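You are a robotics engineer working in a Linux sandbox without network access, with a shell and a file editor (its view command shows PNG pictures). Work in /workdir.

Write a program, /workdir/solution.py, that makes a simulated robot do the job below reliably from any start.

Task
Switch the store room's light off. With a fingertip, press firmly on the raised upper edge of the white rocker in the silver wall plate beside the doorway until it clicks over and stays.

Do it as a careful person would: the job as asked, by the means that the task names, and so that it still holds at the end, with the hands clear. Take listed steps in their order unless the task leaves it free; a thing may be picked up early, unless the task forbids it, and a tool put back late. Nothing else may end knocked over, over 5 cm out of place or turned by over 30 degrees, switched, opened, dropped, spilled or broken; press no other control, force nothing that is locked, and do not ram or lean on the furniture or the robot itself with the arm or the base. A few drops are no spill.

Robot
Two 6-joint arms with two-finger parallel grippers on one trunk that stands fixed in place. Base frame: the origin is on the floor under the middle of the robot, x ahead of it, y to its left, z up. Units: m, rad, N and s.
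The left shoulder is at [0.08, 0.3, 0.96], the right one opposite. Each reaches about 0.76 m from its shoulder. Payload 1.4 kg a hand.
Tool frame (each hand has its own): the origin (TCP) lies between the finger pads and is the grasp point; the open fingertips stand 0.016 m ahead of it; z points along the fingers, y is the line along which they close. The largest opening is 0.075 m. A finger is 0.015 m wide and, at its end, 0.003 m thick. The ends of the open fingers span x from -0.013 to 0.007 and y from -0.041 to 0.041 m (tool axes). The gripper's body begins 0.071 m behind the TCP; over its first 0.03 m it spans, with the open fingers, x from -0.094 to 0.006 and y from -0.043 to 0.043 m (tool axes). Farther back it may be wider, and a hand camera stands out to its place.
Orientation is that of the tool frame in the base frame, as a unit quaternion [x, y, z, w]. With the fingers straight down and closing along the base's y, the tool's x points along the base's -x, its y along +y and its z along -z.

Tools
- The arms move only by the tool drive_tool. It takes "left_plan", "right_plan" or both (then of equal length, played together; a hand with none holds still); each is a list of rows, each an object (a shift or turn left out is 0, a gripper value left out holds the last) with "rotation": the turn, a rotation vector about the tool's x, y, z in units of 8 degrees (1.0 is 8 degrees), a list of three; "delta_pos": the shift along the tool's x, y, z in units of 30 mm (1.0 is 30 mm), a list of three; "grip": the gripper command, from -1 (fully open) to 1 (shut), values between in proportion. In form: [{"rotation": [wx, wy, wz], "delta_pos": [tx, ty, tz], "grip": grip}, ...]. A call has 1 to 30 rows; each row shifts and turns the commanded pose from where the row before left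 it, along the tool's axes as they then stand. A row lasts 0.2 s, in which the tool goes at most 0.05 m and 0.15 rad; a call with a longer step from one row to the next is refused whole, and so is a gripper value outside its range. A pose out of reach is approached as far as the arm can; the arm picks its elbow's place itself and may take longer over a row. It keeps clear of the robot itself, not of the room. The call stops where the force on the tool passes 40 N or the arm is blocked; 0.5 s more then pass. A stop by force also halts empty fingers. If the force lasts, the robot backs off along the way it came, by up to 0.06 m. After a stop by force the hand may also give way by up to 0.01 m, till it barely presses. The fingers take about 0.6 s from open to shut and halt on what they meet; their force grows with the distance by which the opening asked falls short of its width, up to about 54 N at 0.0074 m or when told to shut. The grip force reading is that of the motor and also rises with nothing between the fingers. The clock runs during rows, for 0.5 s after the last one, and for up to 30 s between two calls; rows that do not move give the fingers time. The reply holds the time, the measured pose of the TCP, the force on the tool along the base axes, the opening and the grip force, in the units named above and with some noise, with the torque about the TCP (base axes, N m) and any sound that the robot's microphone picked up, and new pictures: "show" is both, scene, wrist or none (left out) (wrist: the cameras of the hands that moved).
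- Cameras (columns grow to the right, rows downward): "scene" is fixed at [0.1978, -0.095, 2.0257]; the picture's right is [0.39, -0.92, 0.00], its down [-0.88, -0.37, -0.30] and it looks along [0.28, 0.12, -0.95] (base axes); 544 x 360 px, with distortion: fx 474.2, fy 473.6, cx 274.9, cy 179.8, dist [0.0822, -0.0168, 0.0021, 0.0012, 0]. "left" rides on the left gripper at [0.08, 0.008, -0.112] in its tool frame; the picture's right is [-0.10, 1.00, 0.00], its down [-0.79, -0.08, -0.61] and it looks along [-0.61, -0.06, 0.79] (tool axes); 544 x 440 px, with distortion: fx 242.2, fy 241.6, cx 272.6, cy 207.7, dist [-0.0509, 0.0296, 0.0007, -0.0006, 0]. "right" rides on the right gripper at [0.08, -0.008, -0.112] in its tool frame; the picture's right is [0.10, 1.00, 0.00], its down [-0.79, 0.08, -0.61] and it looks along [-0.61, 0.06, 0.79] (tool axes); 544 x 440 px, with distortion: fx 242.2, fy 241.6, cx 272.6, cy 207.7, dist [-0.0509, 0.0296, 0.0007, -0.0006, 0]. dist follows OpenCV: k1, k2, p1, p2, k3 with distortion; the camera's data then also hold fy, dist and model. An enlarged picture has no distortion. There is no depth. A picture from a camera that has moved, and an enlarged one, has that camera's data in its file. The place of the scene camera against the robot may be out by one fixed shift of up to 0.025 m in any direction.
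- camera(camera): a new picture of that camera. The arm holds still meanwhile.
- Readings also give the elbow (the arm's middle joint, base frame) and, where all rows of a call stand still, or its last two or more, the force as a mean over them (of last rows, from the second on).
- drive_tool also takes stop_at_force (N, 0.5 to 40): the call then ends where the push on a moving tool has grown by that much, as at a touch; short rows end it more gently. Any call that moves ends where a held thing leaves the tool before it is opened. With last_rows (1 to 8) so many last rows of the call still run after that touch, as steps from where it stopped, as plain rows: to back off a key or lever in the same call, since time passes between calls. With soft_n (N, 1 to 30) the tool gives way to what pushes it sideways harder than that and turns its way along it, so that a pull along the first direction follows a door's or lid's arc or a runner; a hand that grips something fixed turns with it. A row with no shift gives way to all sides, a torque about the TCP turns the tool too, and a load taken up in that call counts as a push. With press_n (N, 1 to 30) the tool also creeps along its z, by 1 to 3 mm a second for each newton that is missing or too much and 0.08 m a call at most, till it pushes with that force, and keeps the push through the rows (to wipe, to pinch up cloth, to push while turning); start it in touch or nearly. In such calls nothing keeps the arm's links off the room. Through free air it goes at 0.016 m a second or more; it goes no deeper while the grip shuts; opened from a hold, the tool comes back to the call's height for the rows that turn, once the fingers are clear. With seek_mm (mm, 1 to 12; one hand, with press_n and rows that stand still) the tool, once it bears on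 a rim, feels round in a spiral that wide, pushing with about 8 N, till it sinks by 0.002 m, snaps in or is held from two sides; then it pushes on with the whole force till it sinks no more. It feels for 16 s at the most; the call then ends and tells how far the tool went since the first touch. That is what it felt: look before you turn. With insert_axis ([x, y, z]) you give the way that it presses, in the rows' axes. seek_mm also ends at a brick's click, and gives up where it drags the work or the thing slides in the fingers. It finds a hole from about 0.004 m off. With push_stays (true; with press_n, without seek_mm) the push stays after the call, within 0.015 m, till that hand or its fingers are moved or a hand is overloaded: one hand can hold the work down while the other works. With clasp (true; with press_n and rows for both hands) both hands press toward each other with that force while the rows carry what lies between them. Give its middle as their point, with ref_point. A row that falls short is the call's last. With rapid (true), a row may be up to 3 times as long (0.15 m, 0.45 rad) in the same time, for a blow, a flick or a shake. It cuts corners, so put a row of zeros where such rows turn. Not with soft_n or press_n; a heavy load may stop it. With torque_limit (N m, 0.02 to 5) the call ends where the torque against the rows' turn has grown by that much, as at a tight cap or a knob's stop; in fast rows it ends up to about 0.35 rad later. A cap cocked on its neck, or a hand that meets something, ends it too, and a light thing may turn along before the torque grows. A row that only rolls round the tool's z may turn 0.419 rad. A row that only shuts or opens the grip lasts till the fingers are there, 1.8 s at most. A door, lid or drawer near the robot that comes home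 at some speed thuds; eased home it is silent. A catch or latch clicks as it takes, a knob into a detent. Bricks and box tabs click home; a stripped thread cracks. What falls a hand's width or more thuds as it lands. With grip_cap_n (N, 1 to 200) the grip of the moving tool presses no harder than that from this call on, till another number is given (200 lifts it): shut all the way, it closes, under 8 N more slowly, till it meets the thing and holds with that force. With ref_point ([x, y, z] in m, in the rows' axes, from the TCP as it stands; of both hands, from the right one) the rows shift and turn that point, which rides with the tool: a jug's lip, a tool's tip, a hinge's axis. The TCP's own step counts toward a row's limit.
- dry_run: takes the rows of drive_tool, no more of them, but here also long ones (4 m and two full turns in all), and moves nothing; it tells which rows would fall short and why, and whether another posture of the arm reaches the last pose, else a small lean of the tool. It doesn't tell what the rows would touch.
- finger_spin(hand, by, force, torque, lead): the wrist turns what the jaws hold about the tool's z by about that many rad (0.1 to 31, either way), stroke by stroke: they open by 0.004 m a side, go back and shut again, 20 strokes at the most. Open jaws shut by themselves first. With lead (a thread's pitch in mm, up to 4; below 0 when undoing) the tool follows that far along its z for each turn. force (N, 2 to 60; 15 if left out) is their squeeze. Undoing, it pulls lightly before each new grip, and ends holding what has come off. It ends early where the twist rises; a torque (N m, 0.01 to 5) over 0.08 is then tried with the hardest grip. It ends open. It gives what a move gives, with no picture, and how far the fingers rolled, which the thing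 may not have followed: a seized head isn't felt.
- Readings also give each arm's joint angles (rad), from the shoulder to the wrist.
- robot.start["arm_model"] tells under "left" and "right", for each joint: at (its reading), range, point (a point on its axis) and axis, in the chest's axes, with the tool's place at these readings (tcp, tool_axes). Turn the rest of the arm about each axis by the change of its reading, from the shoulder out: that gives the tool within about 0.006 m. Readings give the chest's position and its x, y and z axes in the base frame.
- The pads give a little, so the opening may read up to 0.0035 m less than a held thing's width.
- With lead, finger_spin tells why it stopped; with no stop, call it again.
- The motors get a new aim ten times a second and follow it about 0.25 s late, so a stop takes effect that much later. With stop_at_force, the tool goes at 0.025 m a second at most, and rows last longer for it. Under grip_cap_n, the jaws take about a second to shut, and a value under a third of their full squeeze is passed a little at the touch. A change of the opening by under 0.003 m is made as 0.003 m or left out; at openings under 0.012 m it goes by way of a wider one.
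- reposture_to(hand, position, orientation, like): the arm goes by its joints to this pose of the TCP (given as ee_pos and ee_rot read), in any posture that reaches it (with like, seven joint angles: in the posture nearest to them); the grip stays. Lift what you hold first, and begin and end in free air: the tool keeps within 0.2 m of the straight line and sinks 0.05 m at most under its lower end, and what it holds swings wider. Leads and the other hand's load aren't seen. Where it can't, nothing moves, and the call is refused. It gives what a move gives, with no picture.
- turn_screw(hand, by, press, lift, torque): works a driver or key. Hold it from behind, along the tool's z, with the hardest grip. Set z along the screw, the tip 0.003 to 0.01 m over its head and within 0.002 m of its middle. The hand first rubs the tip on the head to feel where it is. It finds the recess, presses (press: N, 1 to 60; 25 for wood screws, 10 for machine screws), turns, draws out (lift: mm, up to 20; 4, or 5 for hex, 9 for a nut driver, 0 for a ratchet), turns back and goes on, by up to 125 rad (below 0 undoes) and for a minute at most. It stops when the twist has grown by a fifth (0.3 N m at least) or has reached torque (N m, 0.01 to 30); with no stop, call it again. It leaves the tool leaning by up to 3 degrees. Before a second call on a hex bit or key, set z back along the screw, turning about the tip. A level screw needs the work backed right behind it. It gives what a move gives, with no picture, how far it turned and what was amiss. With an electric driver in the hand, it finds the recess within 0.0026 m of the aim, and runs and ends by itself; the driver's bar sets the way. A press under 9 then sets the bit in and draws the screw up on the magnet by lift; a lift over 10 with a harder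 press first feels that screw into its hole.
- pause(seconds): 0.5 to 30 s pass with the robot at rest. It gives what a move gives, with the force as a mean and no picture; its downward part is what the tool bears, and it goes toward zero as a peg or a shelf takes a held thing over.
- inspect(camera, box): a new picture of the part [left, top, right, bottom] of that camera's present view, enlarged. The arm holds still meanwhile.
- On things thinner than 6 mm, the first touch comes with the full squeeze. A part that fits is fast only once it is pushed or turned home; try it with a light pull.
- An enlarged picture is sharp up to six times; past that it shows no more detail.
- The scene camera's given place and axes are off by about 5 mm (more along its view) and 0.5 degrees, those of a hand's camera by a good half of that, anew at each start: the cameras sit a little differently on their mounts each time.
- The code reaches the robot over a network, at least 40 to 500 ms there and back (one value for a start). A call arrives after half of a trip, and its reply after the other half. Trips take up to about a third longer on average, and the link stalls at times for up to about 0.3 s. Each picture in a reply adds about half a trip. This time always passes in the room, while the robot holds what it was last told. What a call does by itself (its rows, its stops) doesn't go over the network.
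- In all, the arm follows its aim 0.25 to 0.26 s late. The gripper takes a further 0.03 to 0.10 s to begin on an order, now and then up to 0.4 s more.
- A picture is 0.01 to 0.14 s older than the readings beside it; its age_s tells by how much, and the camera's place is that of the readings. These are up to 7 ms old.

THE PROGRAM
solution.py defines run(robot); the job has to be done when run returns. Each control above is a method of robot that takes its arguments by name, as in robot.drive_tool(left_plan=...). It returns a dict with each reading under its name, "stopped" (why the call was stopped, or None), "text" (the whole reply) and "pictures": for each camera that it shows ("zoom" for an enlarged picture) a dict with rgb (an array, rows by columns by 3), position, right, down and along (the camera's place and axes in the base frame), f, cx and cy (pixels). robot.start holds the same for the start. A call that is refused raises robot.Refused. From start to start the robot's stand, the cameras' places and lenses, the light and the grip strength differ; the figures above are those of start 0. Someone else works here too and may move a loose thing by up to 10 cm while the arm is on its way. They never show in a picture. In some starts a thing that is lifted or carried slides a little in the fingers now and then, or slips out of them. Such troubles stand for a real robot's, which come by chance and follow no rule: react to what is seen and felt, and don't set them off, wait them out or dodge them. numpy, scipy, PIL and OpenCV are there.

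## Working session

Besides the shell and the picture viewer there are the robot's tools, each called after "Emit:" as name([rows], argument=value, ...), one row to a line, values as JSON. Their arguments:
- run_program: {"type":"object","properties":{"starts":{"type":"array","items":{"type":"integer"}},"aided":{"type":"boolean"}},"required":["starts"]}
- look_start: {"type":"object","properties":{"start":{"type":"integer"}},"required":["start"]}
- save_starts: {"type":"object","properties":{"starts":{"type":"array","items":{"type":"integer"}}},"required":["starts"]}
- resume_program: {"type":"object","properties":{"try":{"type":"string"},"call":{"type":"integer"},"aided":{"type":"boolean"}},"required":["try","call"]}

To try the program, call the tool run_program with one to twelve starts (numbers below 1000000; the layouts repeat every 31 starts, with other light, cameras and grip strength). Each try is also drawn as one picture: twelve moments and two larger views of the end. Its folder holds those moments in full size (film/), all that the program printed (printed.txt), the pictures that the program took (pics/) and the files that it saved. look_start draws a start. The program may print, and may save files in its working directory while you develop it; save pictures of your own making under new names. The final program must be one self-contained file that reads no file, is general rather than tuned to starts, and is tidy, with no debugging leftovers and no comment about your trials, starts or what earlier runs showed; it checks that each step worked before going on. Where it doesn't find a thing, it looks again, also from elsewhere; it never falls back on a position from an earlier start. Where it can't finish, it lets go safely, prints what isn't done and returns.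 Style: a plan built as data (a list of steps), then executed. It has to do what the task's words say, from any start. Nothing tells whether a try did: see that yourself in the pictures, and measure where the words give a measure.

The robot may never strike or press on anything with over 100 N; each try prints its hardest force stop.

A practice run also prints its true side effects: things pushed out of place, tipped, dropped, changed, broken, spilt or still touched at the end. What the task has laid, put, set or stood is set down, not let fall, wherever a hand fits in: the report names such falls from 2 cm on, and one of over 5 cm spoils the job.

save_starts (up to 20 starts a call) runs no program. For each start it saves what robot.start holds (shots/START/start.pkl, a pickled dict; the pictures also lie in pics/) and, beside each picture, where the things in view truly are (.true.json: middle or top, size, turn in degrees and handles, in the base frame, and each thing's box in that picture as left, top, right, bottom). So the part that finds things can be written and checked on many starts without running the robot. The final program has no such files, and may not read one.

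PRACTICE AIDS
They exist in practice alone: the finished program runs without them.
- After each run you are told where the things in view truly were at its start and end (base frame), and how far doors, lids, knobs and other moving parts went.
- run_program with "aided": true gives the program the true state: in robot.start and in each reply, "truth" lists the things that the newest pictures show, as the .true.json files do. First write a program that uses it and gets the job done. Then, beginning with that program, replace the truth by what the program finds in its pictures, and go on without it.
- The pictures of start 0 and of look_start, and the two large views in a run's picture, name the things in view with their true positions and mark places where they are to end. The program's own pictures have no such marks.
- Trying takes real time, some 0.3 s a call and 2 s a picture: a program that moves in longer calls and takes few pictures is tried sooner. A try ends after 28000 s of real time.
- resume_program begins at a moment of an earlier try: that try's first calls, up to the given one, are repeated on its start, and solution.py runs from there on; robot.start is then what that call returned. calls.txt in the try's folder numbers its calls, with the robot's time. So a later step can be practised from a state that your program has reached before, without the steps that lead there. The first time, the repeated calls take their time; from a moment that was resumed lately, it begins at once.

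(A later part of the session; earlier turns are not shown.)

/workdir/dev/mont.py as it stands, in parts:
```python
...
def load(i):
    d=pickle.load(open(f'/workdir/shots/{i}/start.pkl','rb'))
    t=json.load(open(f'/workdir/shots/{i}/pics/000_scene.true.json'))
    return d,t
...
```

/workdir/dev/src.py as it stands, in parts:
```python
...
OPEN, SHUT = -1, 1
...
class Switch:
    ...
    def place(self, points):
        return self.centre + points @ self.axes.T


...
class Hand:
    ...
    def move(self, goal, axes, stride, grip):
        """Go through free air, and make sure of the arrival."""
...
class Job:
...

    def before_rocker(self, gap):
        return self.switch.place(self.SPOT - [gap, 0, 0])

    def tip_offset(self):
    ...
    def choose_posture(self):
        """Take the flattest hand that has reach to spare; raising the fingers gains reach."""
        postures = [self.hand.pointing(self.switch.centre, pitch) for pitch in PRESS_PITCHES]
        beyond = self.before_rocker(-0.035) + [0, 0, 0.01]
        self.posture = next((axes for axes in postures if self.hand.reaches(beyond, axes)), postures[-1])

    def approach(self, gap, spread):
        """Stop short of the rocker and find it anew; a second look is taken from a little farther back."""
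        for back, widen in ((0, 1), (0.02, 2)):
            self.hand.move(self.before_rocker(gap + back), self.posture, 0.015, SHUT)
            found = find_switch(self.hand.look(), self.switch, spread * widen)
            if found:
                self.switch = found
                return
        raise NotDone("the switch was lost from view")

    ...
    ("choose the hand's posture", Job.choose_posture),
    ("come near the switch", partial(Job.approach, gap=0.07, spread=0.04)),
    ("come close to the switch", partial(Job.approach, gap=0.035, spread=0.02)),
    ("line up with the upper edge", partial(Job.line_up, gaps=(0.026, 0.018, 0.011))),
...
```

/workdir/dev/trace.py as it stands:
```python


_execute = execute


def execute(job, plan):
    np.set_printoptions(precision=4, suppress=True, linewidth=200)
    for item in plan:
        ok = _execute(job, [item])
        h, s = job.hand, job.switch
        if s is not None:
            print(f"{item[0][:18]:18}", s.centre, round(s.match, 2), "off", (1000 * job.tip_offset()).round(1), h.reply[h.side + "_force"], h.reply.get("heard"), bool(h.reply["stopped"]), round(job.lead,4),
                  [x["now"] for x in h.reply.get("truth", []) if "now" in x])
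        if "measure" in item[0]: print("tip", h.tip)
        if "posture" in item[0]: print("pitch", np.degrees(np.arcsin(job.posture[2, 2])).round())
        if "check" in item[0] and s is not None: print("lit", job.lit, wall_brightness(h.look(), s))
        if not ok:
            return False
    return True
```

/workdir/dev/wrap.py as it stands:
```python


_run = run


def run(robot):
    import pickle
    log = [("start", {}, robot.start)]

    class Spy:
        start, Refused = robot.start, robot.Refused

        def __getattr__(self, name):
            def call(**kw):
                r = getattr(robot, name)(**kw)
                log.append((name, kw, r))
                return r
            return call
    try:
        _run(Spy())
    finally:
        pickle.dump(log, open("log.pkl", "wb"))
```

Emit:
run_program(starts=[6,9,11,12,15,16,17,18,19,20,21,22], aided=true)

```text
start 6: the program ran to its end; ended at 28 s after 17 calls; force stops 0; side effects: none; picture: runs/009_start6/film.png
truly, at the start (base frame, m): second light switch rocker middle [0.586, -0.1, 1.293], turned to 7.0 degrees (shut -7.0, open 7.0)
truly, at the end (base frame, m): second light switch rocker middle [0.586, -0.1, 1.293], turned to -7.0 degrees (shut -7.0, open 7.0)
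truly, parts that move: second light switch rocker turns from -7 (shut) to 7 (open) degrees: 7 at the start, -7 to 7 on the way, -7 at the end
find the switch wi [ 0.5896 -0.1024  1.2999] 0.71 off [-178.4  -53.   -33.6] [0.8, -1.5, -2.9] None False 0.0 [7.0]
measure the finger [ 0.5896 -0.1024  1.2999] 0.71 off [-172.7  -52.3  -31.5] [0.8, -1.5, -2.9] None False 0.0 [7.0]
tip [ 0.0024 -0.0007  0.0214]
choose the hand's  [ 0.5896 -0.1024  1.2999] 0.71 off [-172.7  -52.3  -31.5] [0.8, -1.5, -2.9] None False 0.0 [7.0]
pitch 18.0
come near the swit [ 0.5933 -0.1044  1.3012] 0.67 off [-78.4   0.7  13.9] [-0.1, 0.8, 1.3] None False 0.0 [7.0]
come close to the  [ 0.5948 -0.1024  1.3029] 0.91 off [-34.3   0.1  -9. ] [-2.0, 0.4, -1.6] None False 0.0 [7.0]
line up with the u [ 0.5948 -0.1024  1.3029] 0.91 off [-11.6   0.2   0.2] [-3.8, -1.1, -2.9] None False 0.0 [7.0]
press the rocker   [ 0.5948 -0.1024  1.3029] 0.91 off [3.1 0.3 1.1] [-11.6, -3.5, -5.2] click False 0.0049 [-7.0]
let go of the rock [ 0.5948 -0.1024  1.3029] 0.91 off [-30.9   1.8   3.4] [4.7, 1.6, 2.5] None False 0.0 [-7.0]
check that the lig [ 0.5948 -0.1024  1.3029] 0.91 off [-187.   -47.7  -23. ] [-1.0, -2.1, -5.1] None False 0.0 [-7.0]
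lit 192.62274169921875 32.752586364746094
bring the hand bac [ 0.5948 -0.1024  1.3029] 0.91 off [-197.2 -191.5 -448.2] [-4.2, 0.8, -1.0] None False 0.0 [-7.0]
The light is off.

start 9: the program ran to its end; ended at 30 s after 17 calls; force stops 0; side effects: none; picture: runs/009_start9/film.png
truly, at the start (base frame, m): second light switch rocker middle [0.586, -0.1, 1.293], turned to 7.0 degrees (shut -7.0, open 7.0)
truly, at the end (base frame, m): second light switch rocker middle [0.586, -0.1, 1.293], turned to -7.0 degrees (shut -7.0, open 7.0)
truly, parts that move: second light switch rocker turns from -7 (shut) to 7 (open) degrees: 7 at the start, -7 to 7 on the way, -7 at the end
find the switch wi [ 0.5938 -0.1103  1.279 ] 0.83 off [-174.3  -47.   -17.8] [0.9, 1.3, 5.0] None False 0.0 [7.0]
measure the finger [ 0.5938 -0.1103  1.279 ] 0.83 off [-170.9  -45.4  -16.2] [0.9, 1.3, 5.0] None False 0.0 [7.0]
tip [0.0033 0.0006 0.0197]
choose the hand's  [ 0.5938 -0.1103  1.279 ] 0.83 off [-170.9  -45.4  -16.2] [0.9, 1.3, 5.0] None False 0.0 [7.0]
pitch 18.0
come near the swit [ 0.6065 -0.1052  1.2836] 0.79 off [-82.9   0.    2.7] [0.1, 0.2, 3.2] None False 0.0 [7.0]
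come close to the  [ 0.6065 -0.103   1.2859] 0.92 off [-33.9  -2.2  -7.4] [-6.0, -1.0, -4.6] None False 0.0 [7.0]
line up with the u [ 0.6065 -0.103   1.2859] 0.92 off [-10.9  -0.1  -0.9] [-3.9, -1.6, -3.6] None False 0.0 [7.0]
press the rocker   [ 0.6065 -0.103   1.2859] 0.92 off [ 0.7 -0.   0.3] [-1.3, -1.0, -1.8] click True 0.0 [-7.0]
let go of the rock [ 0.6065 -0.103   1.2859] 0.92 off [-35.2   1.    8.5] [3.1, 1.5, 1.8] None False 0.0 [-7.0]
check that the lig [ 0.6065 -0.103   1.2859] 0.92 off [-188.   -40.9  -20.7] [1.6, -0.4, 0.0] None False 0.0 [-7.0]
lit 152.24461364746094 20.789033889770508
bring the hand bac [ 0.6065 -0.103   1.2859] 0.92 off [-193.1 -194.7 -440.2] [-3.0, 1.0, 0.2] None False 0.0 [-7.0]
The light is off.

start 11: the program ran to its end; ended at 32 s after 17 calls; force stops 0; side effects: none; picture: runs/009_start11/film.png
truly, at the start (base frame, m): second light switch rocker middle [0.636, -0.1, 1.293], turned to 7.0 degrees (shut -7.0, open 7.0)
truly, at the end (base frame, m): second light switch rocker middle [0.636, -0.1, 1.293], turned to -7.0 degrees (shut -7.0, open 7.0)
truly, parts that move: second light switch rocker turns from -7 (shut) to 7 (open) degrees: 7 at the start, -7 to 7 on the way, -7 at the end
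find the switch wi [ 0.6307 -0.0998  1.3346] 0.64 off [-200.6  -58.4  -59.1] [0.6, -0.9, -2.4] None False 0.0 [7.0]
measure the finger [ 0.6307 -0.0998  1.3346] 0.64 off [-197.   -59.4  -57.4] [0.6, -0.9, -2.4] None False 0.0 [7.0]
tip [ 0.0027 -0.0019  0.0188]
choose the hand's  [ 0.6307 -0.0998  1.3346] 0.64 off [-197.   -59.4  -57.4] [0.6, -0.9, -2.4] None False 0.0 [7.0]
pitch 18.0
come near the swit [ 0.6254 -0.1005  1.3236] 0.68 off [-69.1   1.3  17.9] [-3.8, -1.5, -3.0] None False 0.0 [7.0]
come close to the  [ 0.626  -0.1009  1.3231] 0.88 off [-34.1   1.5   0.6] [-7.8, -2.0, -6.4] None False 0.0 [7.0]
line up with the u [ 0.626  -0.1009  1.3231] 0.88 off [-11.    1.2   0.3] [-7.9, -3.2, -7.1] None False 0.0 [7.0]
press the rocker   [ 0.626  -0.1009  1.3231] 0.88 off [3.9 0.6 1.3] [-7.7, -2.8, -5.4] click False 0.0041 [-7.0]
let go of the rock [ 0.626  -0.1009  1.3231] 0.88 off [-28.8   1.    3.2] [4.1, 2.2, 3.2] None False 0.0 [-7.0]
check that the lig [ 0.626  -0.1009  1.3231] 0.88 off [-200.6  -45.3  -36.5] [2.4, 0.8, 2.6] None False 0.0 [-7.0]
lit 182.834716796875 20.011085510253906
bring the hand bac [ 0.626  -0.1009  1.3231] 0.88 off [-251.7 -230.2 -446.1] [-5.3, 1.5, -0.4] None False 0.0 [-7.0]
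The light is off.

start 12: the program ran to its end; ended at 28 s after 17 calls; force stops 0; side effects: none; picture: runs/009_start12/film.png
truly, at the start (base frame, m): second light switch rocker middle [0.586, -0.1, 1.293], turned to 7.0 degrees (shut -7.0, open 7.0)
truly, at the end (base frame, m): second light switch rocker middle [0.586, -0.1, 1.293], turned to -7.0 degrees (shut -7.0, open 7.0)
truly, parts that move: second light switch rocker turns from -7 (shut) to 7 (open) degrees: 7 at the start, -7 to 7 on the way, -7 at the end
find the switch wi [ 0.5891 -0.1075  1.2897] 0.68 off [-177.   -33.4  -29.1] [0.0, -0.6, -1.5] None False 0.0 [7.0]
measure the finger [ 0.5891 -0.1075  1.2897] 0.68 off [-178.6  -31.3  -32.6] [0.0, -0.6, -1.5] None False 0.0 [7.0]
tip [0.0086 0.0026 0.0155]
choose the hand's  [ 0.5891 -0.1075  1.2897] 0.68 off [-178.6  -31.3  -32.6] [0.0, -0.6, -1.5] None False 0.0 [7.0]
pitch 18.0
come near the swit [ 0.5927 -0.1008  1.2872] 0.54 off [-75.9  -4.5  16.3] [-1.0, 0.6, 0.6] None False 0.0 [7.0]
come close to the  [ 0.5944 -0.1002  1.2898] 0.92 off [-36.    0.8  -7.3] [-4.1, -0.9, -2.9] None False 0.0 [7.0]
line up with the u [ 0.5944 -0.1002  1.2898] 0.92 off [-9.6 -0.7 -1.5] [-3.9, -1.3, -2.9] None False 0.0 [7.0]
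press the rocker   [ 0.5944 -0.1002  1.2898] 0.92 off [ 2.7  0.4 -1. ] [-10.5, -2.9, -5.0] click False 0.0053 [-7.0]
let go of the rock [ 0.5944 -0.1002  1.2898] 0.92 off [-31.5   2.9   2.5] [3.3, 1.2, 2.2] None False 0.0 [-7.0]
check that the lig [ 0.5944 -0.1002  1.2898] 0.92 off [-181.2  -30.   -27.6] [1.1, -0.5, -2.1] None False 0.0 [-7.0]
lit 182.07240295410156 20.25735855102539
bring the hand bac [ 0.5944 -0.1002  1.2898] 0.92 off [-186.9 -223.7 -427.2] [-6.0, 0.0, -0.8] None False 0.0 [-7.0]
The light is off.

start 15: the program ran to its end; ended at 30 s after 17 calls; force stops 0; side effects: none; picture: runs/009_start15/film.png
truly, at the start (base frame, m): second light switch rocker middle [0.586, -0.1, 1.293], turned to 7.0 degrees (shut -7.0, open 7.0)
truly, at the end (base frame, m): second light switch rocker middle [0.586, -0.1, 1.293], turned to -7.0 degrees (shut -7.0, open 7.0)
truly, parts that move: second light switch rocker turns from -7 (shut) to 7 (open) degrees: 7 at the start, -7 to 7 on the way, -7 at the end
find the switch wi [ 0.5914 -0.1203  1.2894] 0.84 off [-201.5  -17.5    0.9] [-0.6, -0.5, -3.3] None False 0.0 [7.0]
measure the finger [ 0.5914 -0.1203  1.2894] 0.84 off [-201.8  -19.3    0.2] [-0.6, -0.5, -3.3] None False 0.0 [7.0]
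tip [ 0.0057 -0.0017  0.0153]
choose the hand's  [ 0.5914 -0.1203  1.2894] 0.84 off [-201.8  -19.3    0.2] [-0.6, -0.5, -3.3] None False 0.0 [7.0]
pitch 18.0
come near the swit [ 0.5997 -0.1122  1.2868] 0.63 off [-80.7 -11.5  12.2] [-0.5, 0.3, 0.7] None False 0.0 [7.0]
come close to the  [ 0.5986 -0.1091  1.289 ] 0.9 off [-30.9  -3.2  -7.8] [-4.1, -1.6, -3.0] None False 0.0 [7.0]
line up with the u [ 0.5986 -0.1091  1.289 ] 0.9 off [-10.9   0.1  -1. ] [-3.9, -1.8, -2.3] None False 0.0 [7.0]
press the rocker   [ 0.5986 -0.1091  1.289 ] 0.9 off [ 2.8 -0.5  0.6] [-13.0, -3.0, -5.8] click False 0.0052 [-7.0]
let go of the rock [ 0.5986 -0.1091  1.289 ] 0.9 off [-31.4   2.1   3.2] [4.1, 0.8, 2.5] None False 0.0 [-7.0]
check that the lig [ 0.5986 -0.1091  1.289 ] 0.9 off [-207.3  -35.2    0.3] [2.2, 0.0, -1.5] None False 0.0 [-7.0]
lit 167.4252471923828 27.248382568359375
bring the hand bac [ 0.5986 -0.1091  1.289 ] 0.9 off [-178.7 -205.8 -434.4] [-4.2, 1.0, 0.3] None False 0.0 [-7.0]
The light is off.

start 16: the program ran to its end; ended at 33 s after 17 calls; force stops 0; side effects: none; picture: runs/009_start16/film.png
truly, at the start (base frame, m): second light switch rocker middle [0.636, -0.05, 1.293], turned to 7.0 degrees (shut -7.0, open 7.0); teacup middle [0.43, -0.65, 0.941], turned -180.0 degrees
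truly, at the end (base frame, m): second light switch rocker middle [0.636, -0.05, 1.293], turned to -7.0 degrees (shut -7.0, open 7.0); teacup middle [0.43, -0.65, 0.941], turned -180.0 degrees
truly, parts that move: second light switch rocker turns from -7 (shut) to 7 (open) degrees: 7 at the start, -7 to 7 on the way, -7 at the end
find the switch wi [ 0.6493 -0.045   1.2749] 0.79 off [-203.3  -24.1    8. ] [-1.6, -3.0, -3.0] None False 0.0 [7.0]
measure the finger [ 0.6493 -0.045   1.2749] 0.79 off [-195.8  -21.2    8.3] [-1.6, -3.0, -3.0] None False 0.0 [7.0]
tip [0.0039 0.0018 0.0238]
choose the hand's  [ 0.6493 -0.045   1.2749] 0.79 off [-195.8  -21.2    8.3] [-1.6, -3.0, -3.0] None False 0.0 [7.0]
pitch 18.0
come near the swit [ 0.6635 -0.049   1.2868] 0.86 off [-86.2  -1.8  -4.2] [-1.8, 0.0, 1.1] None False 0.0 [7.0]
come close to the  [ 0.6622 -0.0501  1.2874] 0.9 off [-32.4   0.3  -1.2] [-1.9, -0.6, -1.6] None False 0.0 [7.0]
line up with the u [ 0.6622 -0.0501  1.2874] 0.9 off [-11.4  -0.3   0.2] [-4.8, -2.5, -4.3] None False 0.0 [7.0]
press the rocker   [ 0.6622 -0.0501  1.2874] 0.9 off [2.5 0.9 0.1] [-12.0, -4.6, -6.0] click False 0.0055 [-7.0]
let go of the rock [ 0.6622 -0.0501  1.2874] 0.9 off [-30.4   3.1  -2.1] [4.9, 1.9, 3.7] None False 0.0 [-7.0]
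check that the lig [ 0.6622 -0.0501  1.2874] 0.9 off [-212.7  -33.2   -8.9] [0.9, -1.2, -1.8] None False 0.0 [-7.0]
lit 191.43336486816406 25.69055938720703
bring the hand bac [ 0.6622 -0.0501  1.2874] 0.9 off [-259.8 -221.3 -448.9] [-0.5, 1.5, -0.6] None False 0.0 [-7.0]
The light is off.

start 17: the program ran to its end; ended at 30 s after 17 calls; force stops 0; side effects: none; picture: runs/009_start17/film.png
truly, at the start (base frame, m): second light switch rocker middle [0.636, -0.1, 1.293], turned to 7.0 degrees (shut -7.0, open 7.0); teacup middle [0.43, -0.7, 0.941], turned -180.0 degrees
truly, at the end (base frame, m): second light switch rocker middle [0.636, -0.1, 1.293], turned to -7.0 degrees (shut -7.0, open 7.0); teacup middle [0.43, -0.7, 0.941], turned -180.0 degrees
truly, parts that move: second light switch rocker turns from -7 (shut) to 7 (open) degrees: 7 at the start, -7 to 7 on the way, -7 at the end
find the switch wi [ 0.6435 -0.0968  1.2839] 0.77 off [-194.9  -30.4    4.6] [-0.8, -1.6, -2.9] None False 0.0 [7.0]
measure the finger [ 0.6435 -0.0968  1.2839] 0.77 off [-191.1  -30.6   10.8] [-0.8, -1.6, -2.9] None False 0.0 [7.0]
tip [-0.0015 -0.0012  0.019 ]
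choose the hand's  [ 0.6435 -0.0968  1.2839] 0.77 off [-191.1  -30.6   10.8] [-0.8, -1.6, -2.9] None False 0.0 [7.0]
pitch 18.0
come near the swit [ 0.6515 -0.0975  1.2896] 0.71 off [-81.    1.3   5.7] [0.0, 0.3, 3.0] None False 0.0 [7.0]
come close to the  [ 0.653  -0.1005  1.2919] 0.89 off [-36.1   5.6  -6.7] [-5.1, -1.9, -3.7] None False 0.0 [7.0]
line up with the u [ 0.653  -0.1005  1.2919] 0.89 off [-11.1   1.8  -0.6] [-5.1, -1.8, -3.0] None False 0.0 [7.0]
press the rocker   [ 0.653  -0.1005  1.2919] 0.89 off [1.2 0.6 0.9] [-1.4, 0.3, 0.8] click True 0.0 [-7.0]
let go of the rock [ 0.653  -0.1005  1.2919] 0.89 off [-31.7   0.1   2.6] [4.8, 1.1, 2.5] None False 0.0 [-7.0]
check that the lig [ 0.653  -0.1005  1.2919] 0.89 off [-207.2  -14.2   -4.4] [2.2, -0.1, -0.3] None False 0.0 [-7.0]
lit 149.44696044921875 16.0740966796875
bring the hand bac [ 0.653  -0.1005  1.2919] 0.89 off [-254.8 -199.8 -437.5] [-3.8, 1.9, -0.5] None False 0.0 [-7.0]
The light is off.

start 18: the program ran to its end; ended at 28 s after 17 calls; force stops 0; side effects: none; picture: runs/009_start18/film.png
truly, at the start (base frame, m): second light switch rocker middle [0.586, -0.1, 1.293], turned to 7.0 degrees (shut -7.0, open 7.0)
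truly, at the end (base frame, m): second light switch rocker middle [0.586, -0.1, 1.293], turned to -7.0 degrees (shut -7.0, open 7.0)
truly, parts that move: second light switch rocker turns from -7 (shut) to 7 (open) degrees: 7 at the start, -7 to 7 on the way, -7 at the end
find the switch wi [ 0.6053 -0.1048  1.2982] 0.66 off [-188.3  -51.1  -52.2] [-0.5, -1.4, -2.5] None False 0.0 [7.0]
measure the finger [ 0.6053 -0.1048  1.2982] 0.66 off [-186.   -49.2  -50.5] [-0.5, -1.4, -2.5] None False 0.0 [7.0]
tip [0.003  0.0014 0.0185]
choose the hand's  [ 0.6053 -0.1048  1.2982] 0.66 off [-186.   -49.2  -50.5] [-0.5, -1.4, -2.5] None False 0.0 [7.0]
pitch 18.0
come near the swit [ 0.5961 -0.1008  1.2971] 0.8 off [-63.3  -1.1  10.1] [-3.7, 0.1, -2.8] None False 0.0 [7.0]
come close to the  [ 0.5958 -0.1002  1.2977] 0.91 off [-36.8  -2.6   5.6] [-4.3, -0.5, -2.4] None False 0.0 [7.0]
line up with the u [ 0.5958 -0.1002  1.2977] 0.91 off [-10.3  -0.3   1.9] [-4.0, -1.0, -2.4] None False 0.0 [7.0]
press the rocker   [ 0.5958 -0.1002  1.2977] 0.91 off [1.3 0.6 3. ] [-1.5, -0.1, -0.5] click True 0.0 [-7.0]
let go of the rock [ 0.5958 -0.1002  1.2977] 0.91 off [-33.5   1.9  10.8] [3.0, 0.5, 3.2] None False 0.0 [-7.0]
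check that the lig [ 0.5958 -0.1002  1.2977] 0.91 off [-186.8  -50.5  -30.7] [2.0, -1.3, -1.9] None False 0.0 [-7.0]
lit 232.69500732421875 23.610864639282227
bring the hand bac [ 0.5958 -0.1002  1.2977] 0.91 off [-187.3 -232.6 -430.8] [-1.6, 1.2, -0.5] None False 0.0 [-7.0]
The light is off.

start 19: the program ran to its end; ended at 34 s after 17 calls; force stops 0; side effects: none; picture: runs/009_start19/film.png
truly, at the start (base frame, m): second light switch rocker middle [0.636, -0.05, 1.293], turned to 7.0 degrees (shut -7.0, open 7.0)
truly, at the end (base frame, m): second light switch rocker middle [0.636, -0.05, 1.293], turned to -7.0 degrees (shut -7.0, open 7.0)
truly, parts that move: second light switch rocker turns from -7 (shut) to 7 (open) degrees: 7 at the start, -7 to 7 on the way, -7 at the end
find the switch wi [ 0.6396 -0.0535  1.2924] 0.83 off [-192.4  -47.1   -4.5] [-2.0, -2.6, -4.9] None False 0.0 [7.0]
measure the finger [ 0.6396 -0.0535  1.2924] 0.83 off [-189.7  -48.8   -5.2] [-2.0, -2.6, -4.9] None False 0.0 [7.0]
tip [ 0.0053 -0.0022  0.0185]
choose the hand's  [ 0.6396 -0.0535  1.2924] 0.83 off [-189.7  -48.8   -5.2] [-2.0, -2.6, -4.9] None False 0.0 [7.0]
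pitch 18.0
come near the swit [ 0.6483 -0.0566  1.2968] 0.87 off [-78.9   2.5  -3.3] [-3.4, -1.2, -1.7] None False 0.0 [7.0]
come close to the  [ 0.6478 -0.057   1.2965] 0.92 off [-34.6  -1.    7.3] [-8.2, -4.3, -5.4] None False 0.0 [7.0]
line up with the u [ 0.6478 -0.057   1.2965] 0.92 off [-12.4  -0.2   0.7] [-5.3, -2.3, -2.0] None False 0.0 [7.0]
press the rocker   [ 0.6478 -0.057   1.2965] 0.92 off [2.  0.6 0.5] [2.2, 1.9, 1.8] click True 0.0 [-7.0]
let go of the rock [ 0.6478 -0.057   1.2965] 0.92 off [-32.4   0.   -2.2] [4.2, 0.9, 2.6] None False 0.0 [-7.0]
check that the lig [ 0.6478 -0.057   1.2965] 0.92 off [-197.6  -49.6   -2.9] [0.4, -1.6, -2.3] None False 0.0 [-7.0]
lit 190.67994689941406 29.224218368530273
bring the hand bac [ 0.6478 -0.057   1.2965] 0.92 off [-250.8 -230.6 -442.6] [-3.6, 1.2, -0.3] None False 0.0 [-7.0]
The light is off.

start 20: the program ran to its end; ended at 30 s after 17 calls; force stops 0; side effects: none; picture: runs/009_start20/film.png
truly, at the start (base frame, m): second light switch rocker middle [0.636, -0.1, 1.293], turned to 7.0 degrees (shut -7.0, open 7.0)
truly, at the end (base frame, m): second light switch rocker middle [0.636, -0.1, 1.293], turned to -7.0 degrees (shut -7.0, open 7.0)
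truly, parts that move: second light switch rocker turns from -7 (shut) to 7 (open) degrees: 7 at the start, -7 to 7 on the way, -7 at the end
find the switch wi [ 0.6467 -0.1097  1.2608] 0.76 off [-201.6  -31.3    1.8] [-1.6, -1.5, -3.0] None False 0.0 [7.0]
measure the finger [ 0.6467 -0.1097  1.2608] 0.76 off [-201.4  -35.1    4. ] [-1.6, -1.5, -3.0] None False 0.0 [7.0]
tip [ 0.0031 -0.004   0.0154]
choose the hand's  [ 0.6467 -0.1097  1.2608] 0.76 off [-201.4  -35.1    4. ] [-1.6, -1.5, -3.0] None False 0.0 [7.0]
pitch 18.0
come near the swit [ 0.6612 -0.0996  1.2671] 0.79 off [-86.9  -5.9   1.9] [-0.6, 2.0, 1.9] None False 0.0 [7.0]
come close to the  [ 0.6623 -0.102   1.2711] 0.89 off [-35.6   4.2  -5.8] [-4.8, -0.9, -2.4] None False 0.0 [7.0]
line up with the u [ 0.6623 -0.102   1.2711] 0.89 off [-10.1  -0.3   0. ] [-4.5, -1.5, -2.2] None False 0.0 [7.0]
press the rocker   [ 0.6623 -0.102   1.2711] 0.89 off [ 0.9 -0.2  0.6] [-2.2, 0.5, -0.1] click True 0.0 [-7.0]
let go of the rock [ 0.6623 -0.102   1.2711] 0.89 off [-34.4   0.    6.9] [6.6, 1.8, 2.0] None False 0.0 [-7.0]
check that the lig [ 0.6623 -0.102   1.2711] 0.89 off [-215.9  -28.5   -8.9] [0.3, -1.4, -2.4] None False 0.0 [-7.0]
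lit 183.37802124023438 19.779306411743164
bring the hand bac [ 0.6623 -0.102   1.2711] 0.89 off [-238.6 -223.1 -426.6] [-3.4, 0.9, -0.1] None False 0.0 [-7.0]
The light is off.

start 21: the program ran to its end; ended at 30 s after 17 calls; force stops 0; side effects: none; picture: runs/009_start21/film.png
truly, at the start (base frame, m): second light switch rocker middle [0.586, -0.1, 1.293], turned to 7.0 degrees (shut -7.0, open 7.0); teacup middle [0.38, -0.7, 0.941], turned -180.0 degrees; teacup middle [0.23, -0.7, 0.941], turned -180.0 degrees
truly, at the end (base frame, m): second light switch rocker middle [0.586, -0.1, 1.293], turned to -7.0 degrees (shut -7.0, open 7.0); teacup middle [0.38, -0.7, 0.941], turned -180.0 degrees; teacup middle [0.23, -0.7, 0.941], turned -180.0 degrees
truly, parts that move: second light switch rocker turns from -7 (shut) to 7 (open) degrees: 7 at the start, -7 to 7 on the way, -7 at the end
find the switch wi [ 0.5954 -0.0991  1.2949] 0.77 off [-183.7  -46.8  -25.2] [0.3, -0.6, -2.8] None False 0.0 [7.0]
measure the finger [ 0.5954 -0.0991  1.2949] 0.77 off [-175.7  -45.   -21.6] [0.3, -0.6, -2.8] None False 0.0 [7.0]
tip [ 0.0005 -0.0006  0.0238]
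choose the hand's  [ 0.5954 -0.0991  1.2949] 0.77 off [-175.7  -45.   -21.6] [0.3, -0.6, -2.8] None False 0.0 [7.0]
pitch 18.0
come near the swit [ 0.6001 -0.1     1.2995] 0.65 off [-80.    4.9   9.5] [-1.0, -0.9, 1.1] None False 0.0 [7.0]
come close to the  [ 0.6019 -0.1007  1.3011] 0.92 off [-36.3   1.5  -4.4] [-3.4, -1.0, -2.8] None False 0.0 [7.0]
line up with the u [ 0.6019 -0.1007  1.3011] 0.92 off [-11.4   0.8   0.1] [-4.1, -0.7, -3.4] None False 0.0 [7.0]
press the rocker   [ 0.6019 -0.1007  1.3011] 0.92 off [ 2.7  1.1 -0.7] [-13.0, -3.0, -6.2] click False 0.0053 [-7.0]
let go of the rock [ 0.6019 -0.1007  1.3011] 0.92 off [-29.1   1.4   3.5] [4.9, 1.2, 3.3] None False 0.0 [-7.0]
check that the lig [ 0.6019 -0.1007  1.3011] 0.92 off [-197.8  -27.7  -23.5] [-1.1, -1.3, -5.4] None False 0.0 [-7.0]
lit 201.825439453125 20.88346290588379
bring the hand bac [ 0.6019 -0.1007  1.3011] 0.92 off [-205.1 -194.  -443.5] [-3.7, 0.8, -1.1] None False 0.0 [-7.0]
The light is off.

start 22: the program ran to its end; ended at 30 s after 17 calls; force stops 0; side effects: none; picture: runs/009_start22/film.png
truly, at the start (base frame, m): second light switch rocker middle [0.636, -0.05, 1.293], turned to 7.0 degrees (shut -7.0, open 7.0)
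truly, at the end (base frame, m): second light switch rocker middle [0.636, -0.05, 1.293], turned to -7.0 degrees (shut -7.0, open 7.0)
truly, parts that move: second light switch rocker turns from -7 (shut) to 7 (open) degrees: 7 at the start, -7 to 7 on the way, -7 at the end
find the switch wi [ 0.6478 -0.0572  1.275 ] 0.72 off [-195.7  -68.7  -17.8] [-1.4, -2.0, -3.2] None False 0.0 [7.0]
measure the finger [ 0.6478 -0.0572  1.275 ] 0.72 off [-194.   -67.6  -17.2] [-1.4, -2.0, -3.2] None False 0.0 [7.0]
tip [0.0042 0.0007 0.0179]
choose the hand's  [ 0.6478 -0.0572  1.275 ] 0.72 off [-194.   -67.6  -17.2] [-1.4, -2.0, -3.2] None False 0.0 [7.0]
pitch 18.0
come near the swit [ 0.6562 -0.0524  1.2815] 0.9 off [-78.7  -0.8  -4.8] [-1.3, -1.0, 0.1] None False 0.0 [7.0]
come close to the  [ 0.6558 -0.0514  1.2833] 0.88 off [-34.9  -0.2   0.9] [-5.8, -2.1, -4.2] None False 0.0 [7.0]
line up with the u [ 0.6558 -0.0514  1.2833] 0.88 off [-11.4  -0.9   1.4] [-6.0, -2.9, -4.1] None False 0.0 [7.0]
press the rocker   [ 0.6558 -0.0514  1.2833] 0.88 off [1.4 0.  0.8] [0.2, -0.5, 1.9] click True 0.0 [-7.0]
let go of the rock [ 0.6558 -0.0514  1.2833] 0.88 off [-32.5   2.    2.3] [4.7, 3.0, 3.4] None False 0.0 [-7.0]
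check that the lig [ 0.6558 -0.0514  1.2833] 0.88 off [-205.8  -62.7  -26.4] [0.7, -0.8, -2.7] None False 0.0 [-7.0]
lit 189.65846252441406 22.46712303161621
bring the hand bac [ 0.6558 -0.0514  1.2833] 0.88 off [-236.8 -252.1 -441.3] [-4.0, 0.2, -1.5] None False 0.0 [-7.0]
The light is off.
```

```bash
cd /workdir && cat > dev/t7.py <<'E'
import pickle, sys, numpy as np, cv2
sys.path.insert(0, "dev")
import src
tiles = []
for d in sys.argv[1:]:
    log = pickle.load(open(d + "/log.pkl", "rb"))
    pics = [r["pictures"]["right"] for n, kw, r in log[1:] if "right" in (r.get("pictures") or {})]
    tiles.append(np.hstack([np.asarray(p["rgb"])[:, :, ::-1] for p in pics[:3]]))
cv2.imwrite("pics/m7.png", np.vstack(tiles))
E
python dev/t7.py runs/009_start12 runs/009_start15 runs/009_start18
python - <<'E'
import cv2, numpy as np, glob
t=[]
for s in (0,2,3,4):
    f=sorted(glob.glob(f'/workdir/runs/007_start{s}/pics/*_right.png'))
    im=cv2.imread(f[5])
    t.append(cv2.resize(im[120:320,170:370],None,fx=2,fy=2,interpolation=cv2.INTER_CUBIC))
cv2.imwrite('/workdir/pics/m8.png',np.hstack(t))
E
```

```text
(no output)
```

View /workdir/pics/m7.png

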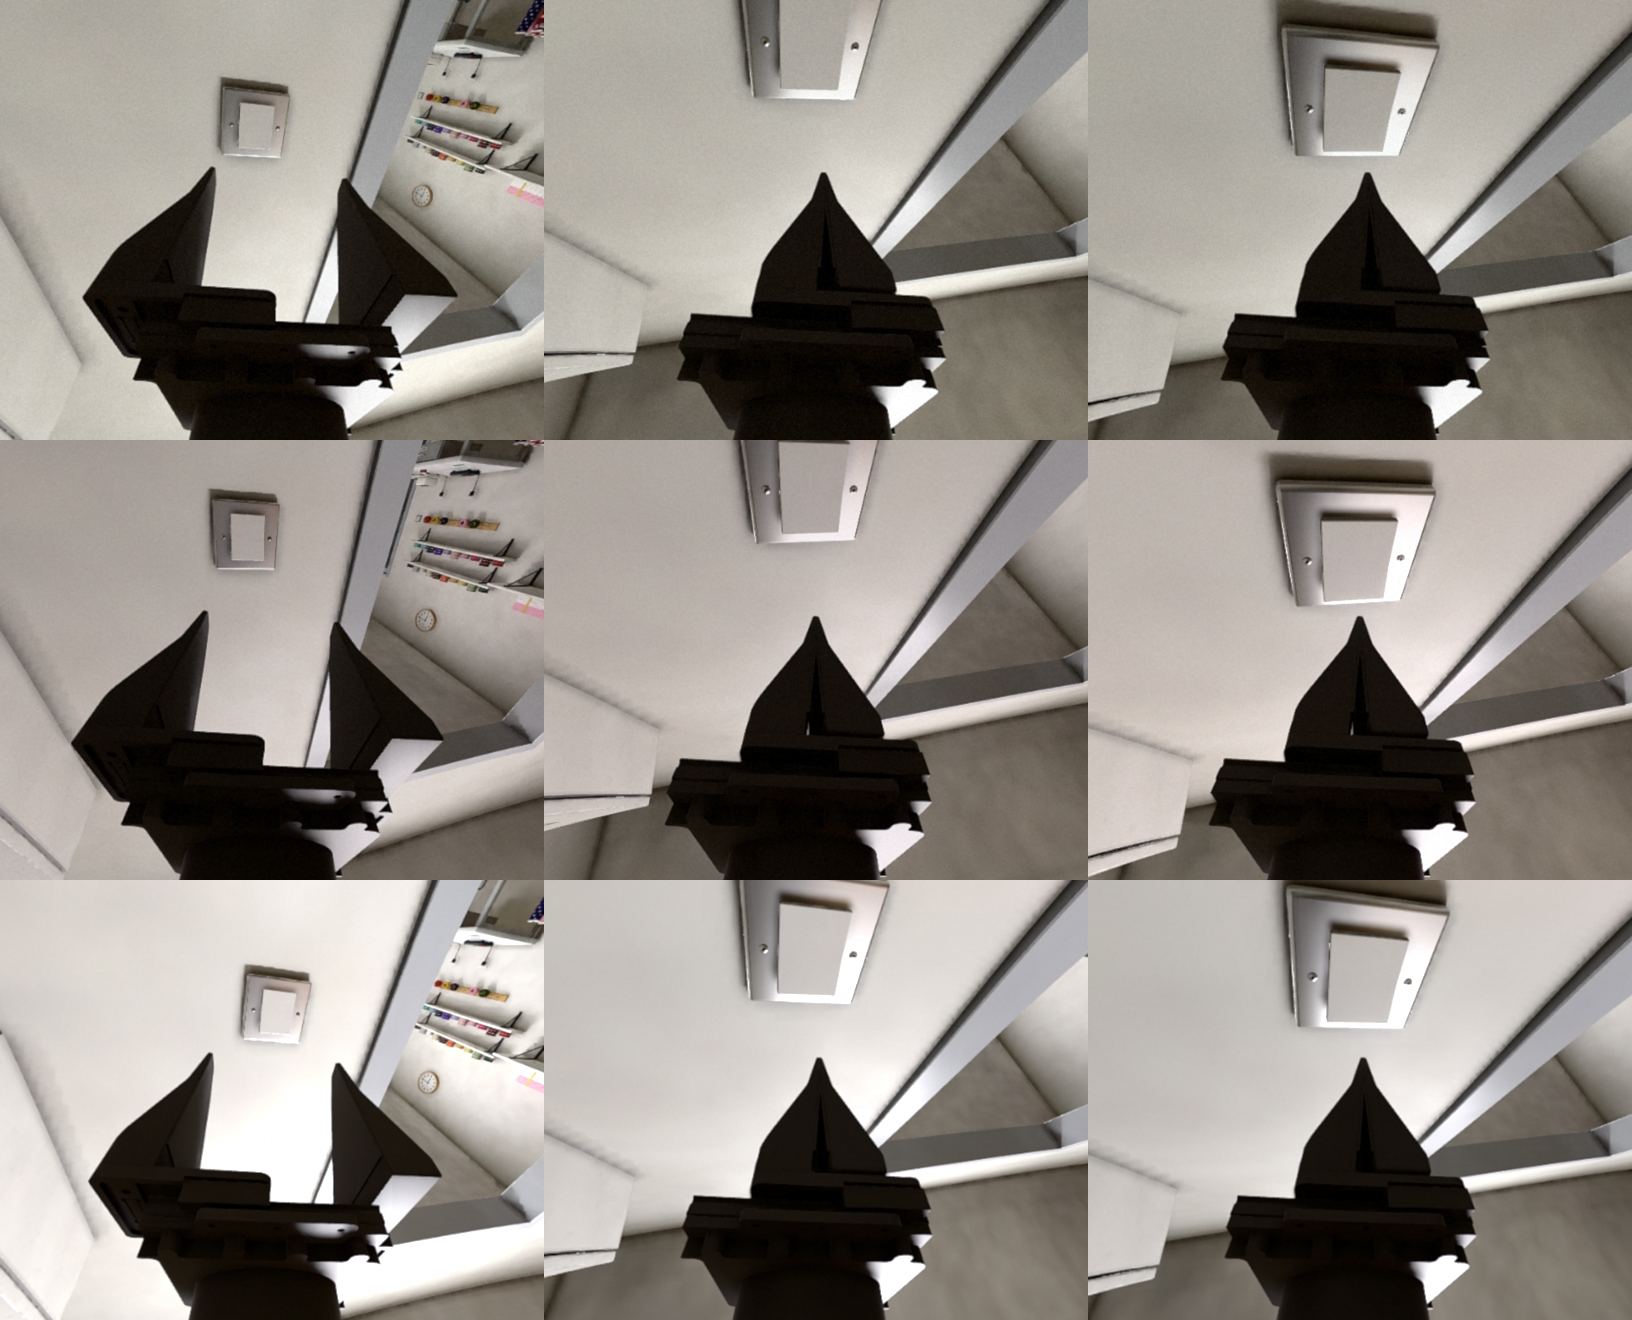

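View /workdir/pics/m8.png

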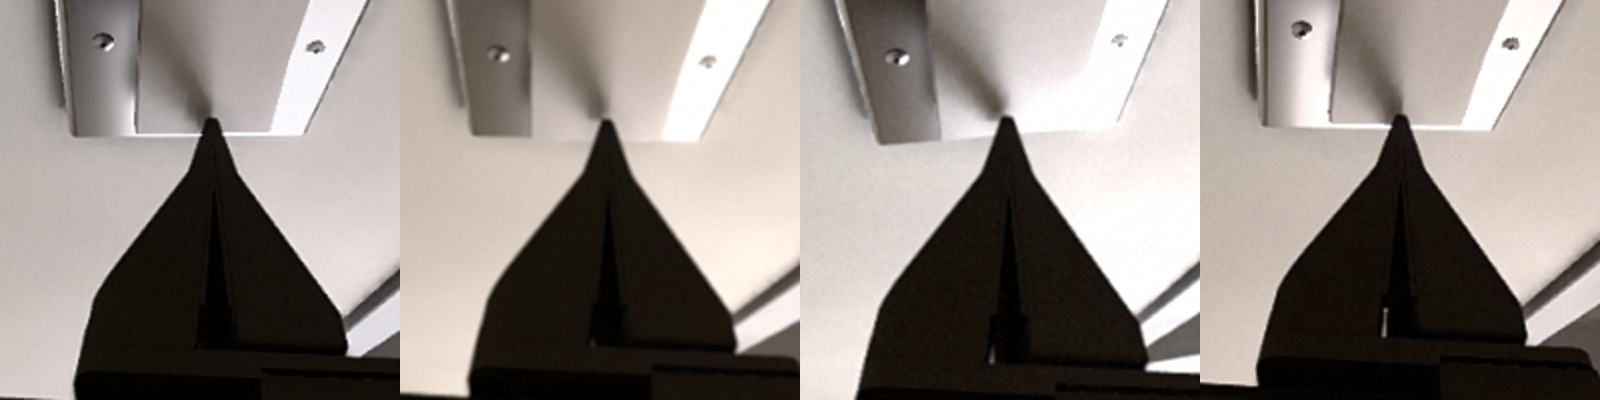

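```bash
cd /workdir && cp dev/src.py dev/src_v2.py && python - <<'E'
p='dev/src.py'
s=open(p).read()
def sub(a,b):
    global s
    assert s.count(a)==1,(s.count(a),a)
    s=s.replace(a,b)
sub('''    def before_rocker(self, gap):
        return self.switch.place(self.SPOT - [gap, 0, 0])
''','''    def before_rocker(self, gap, below=0.0):
        return self.switch.place(self.SPOT - [gap, 0, below])
''')
sub("beyond = self.before_rocker(-0.035) + [0, 0, 0.01]","beyond = self.before_rocker(gap=-0.035, below=-0.01)")
sub('''    def approach(self, gap, spread):
        """Stop short of the rocker and find it anew; a second look is taken from a little farther back."""
        for back, widen in ((0, 1), (0.02, 2)):
            self.hand.move(self.before_rocker(gap + back), self.posture, 0.015, SHUT)
''','''    def approach(self, gap, below, spread):
        """Stop where the camera has the whole plate in view and find it anew, if need be from farther back."""
        for back, widen in ((0, 1), (0.015, 2)):
            self.hand.move(self.before_rocker(gap + back, below + back), self.posture, 0.015, SHUT)
''')
sub("gap=0.07, spread=0.04","gap=0.07, below=0.03, spread=0.04")
sub("gap=0.035, spread=0.02","gap=0.035, below=0.005, spread=0.02")
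open(p,'w').write(s)
E
cat dev/src.py dev/trace.py dev/wrap.py > solution.py; python -c "import ast;ast.parse(open('solution.py').read())"
```

```text
(no output)
```

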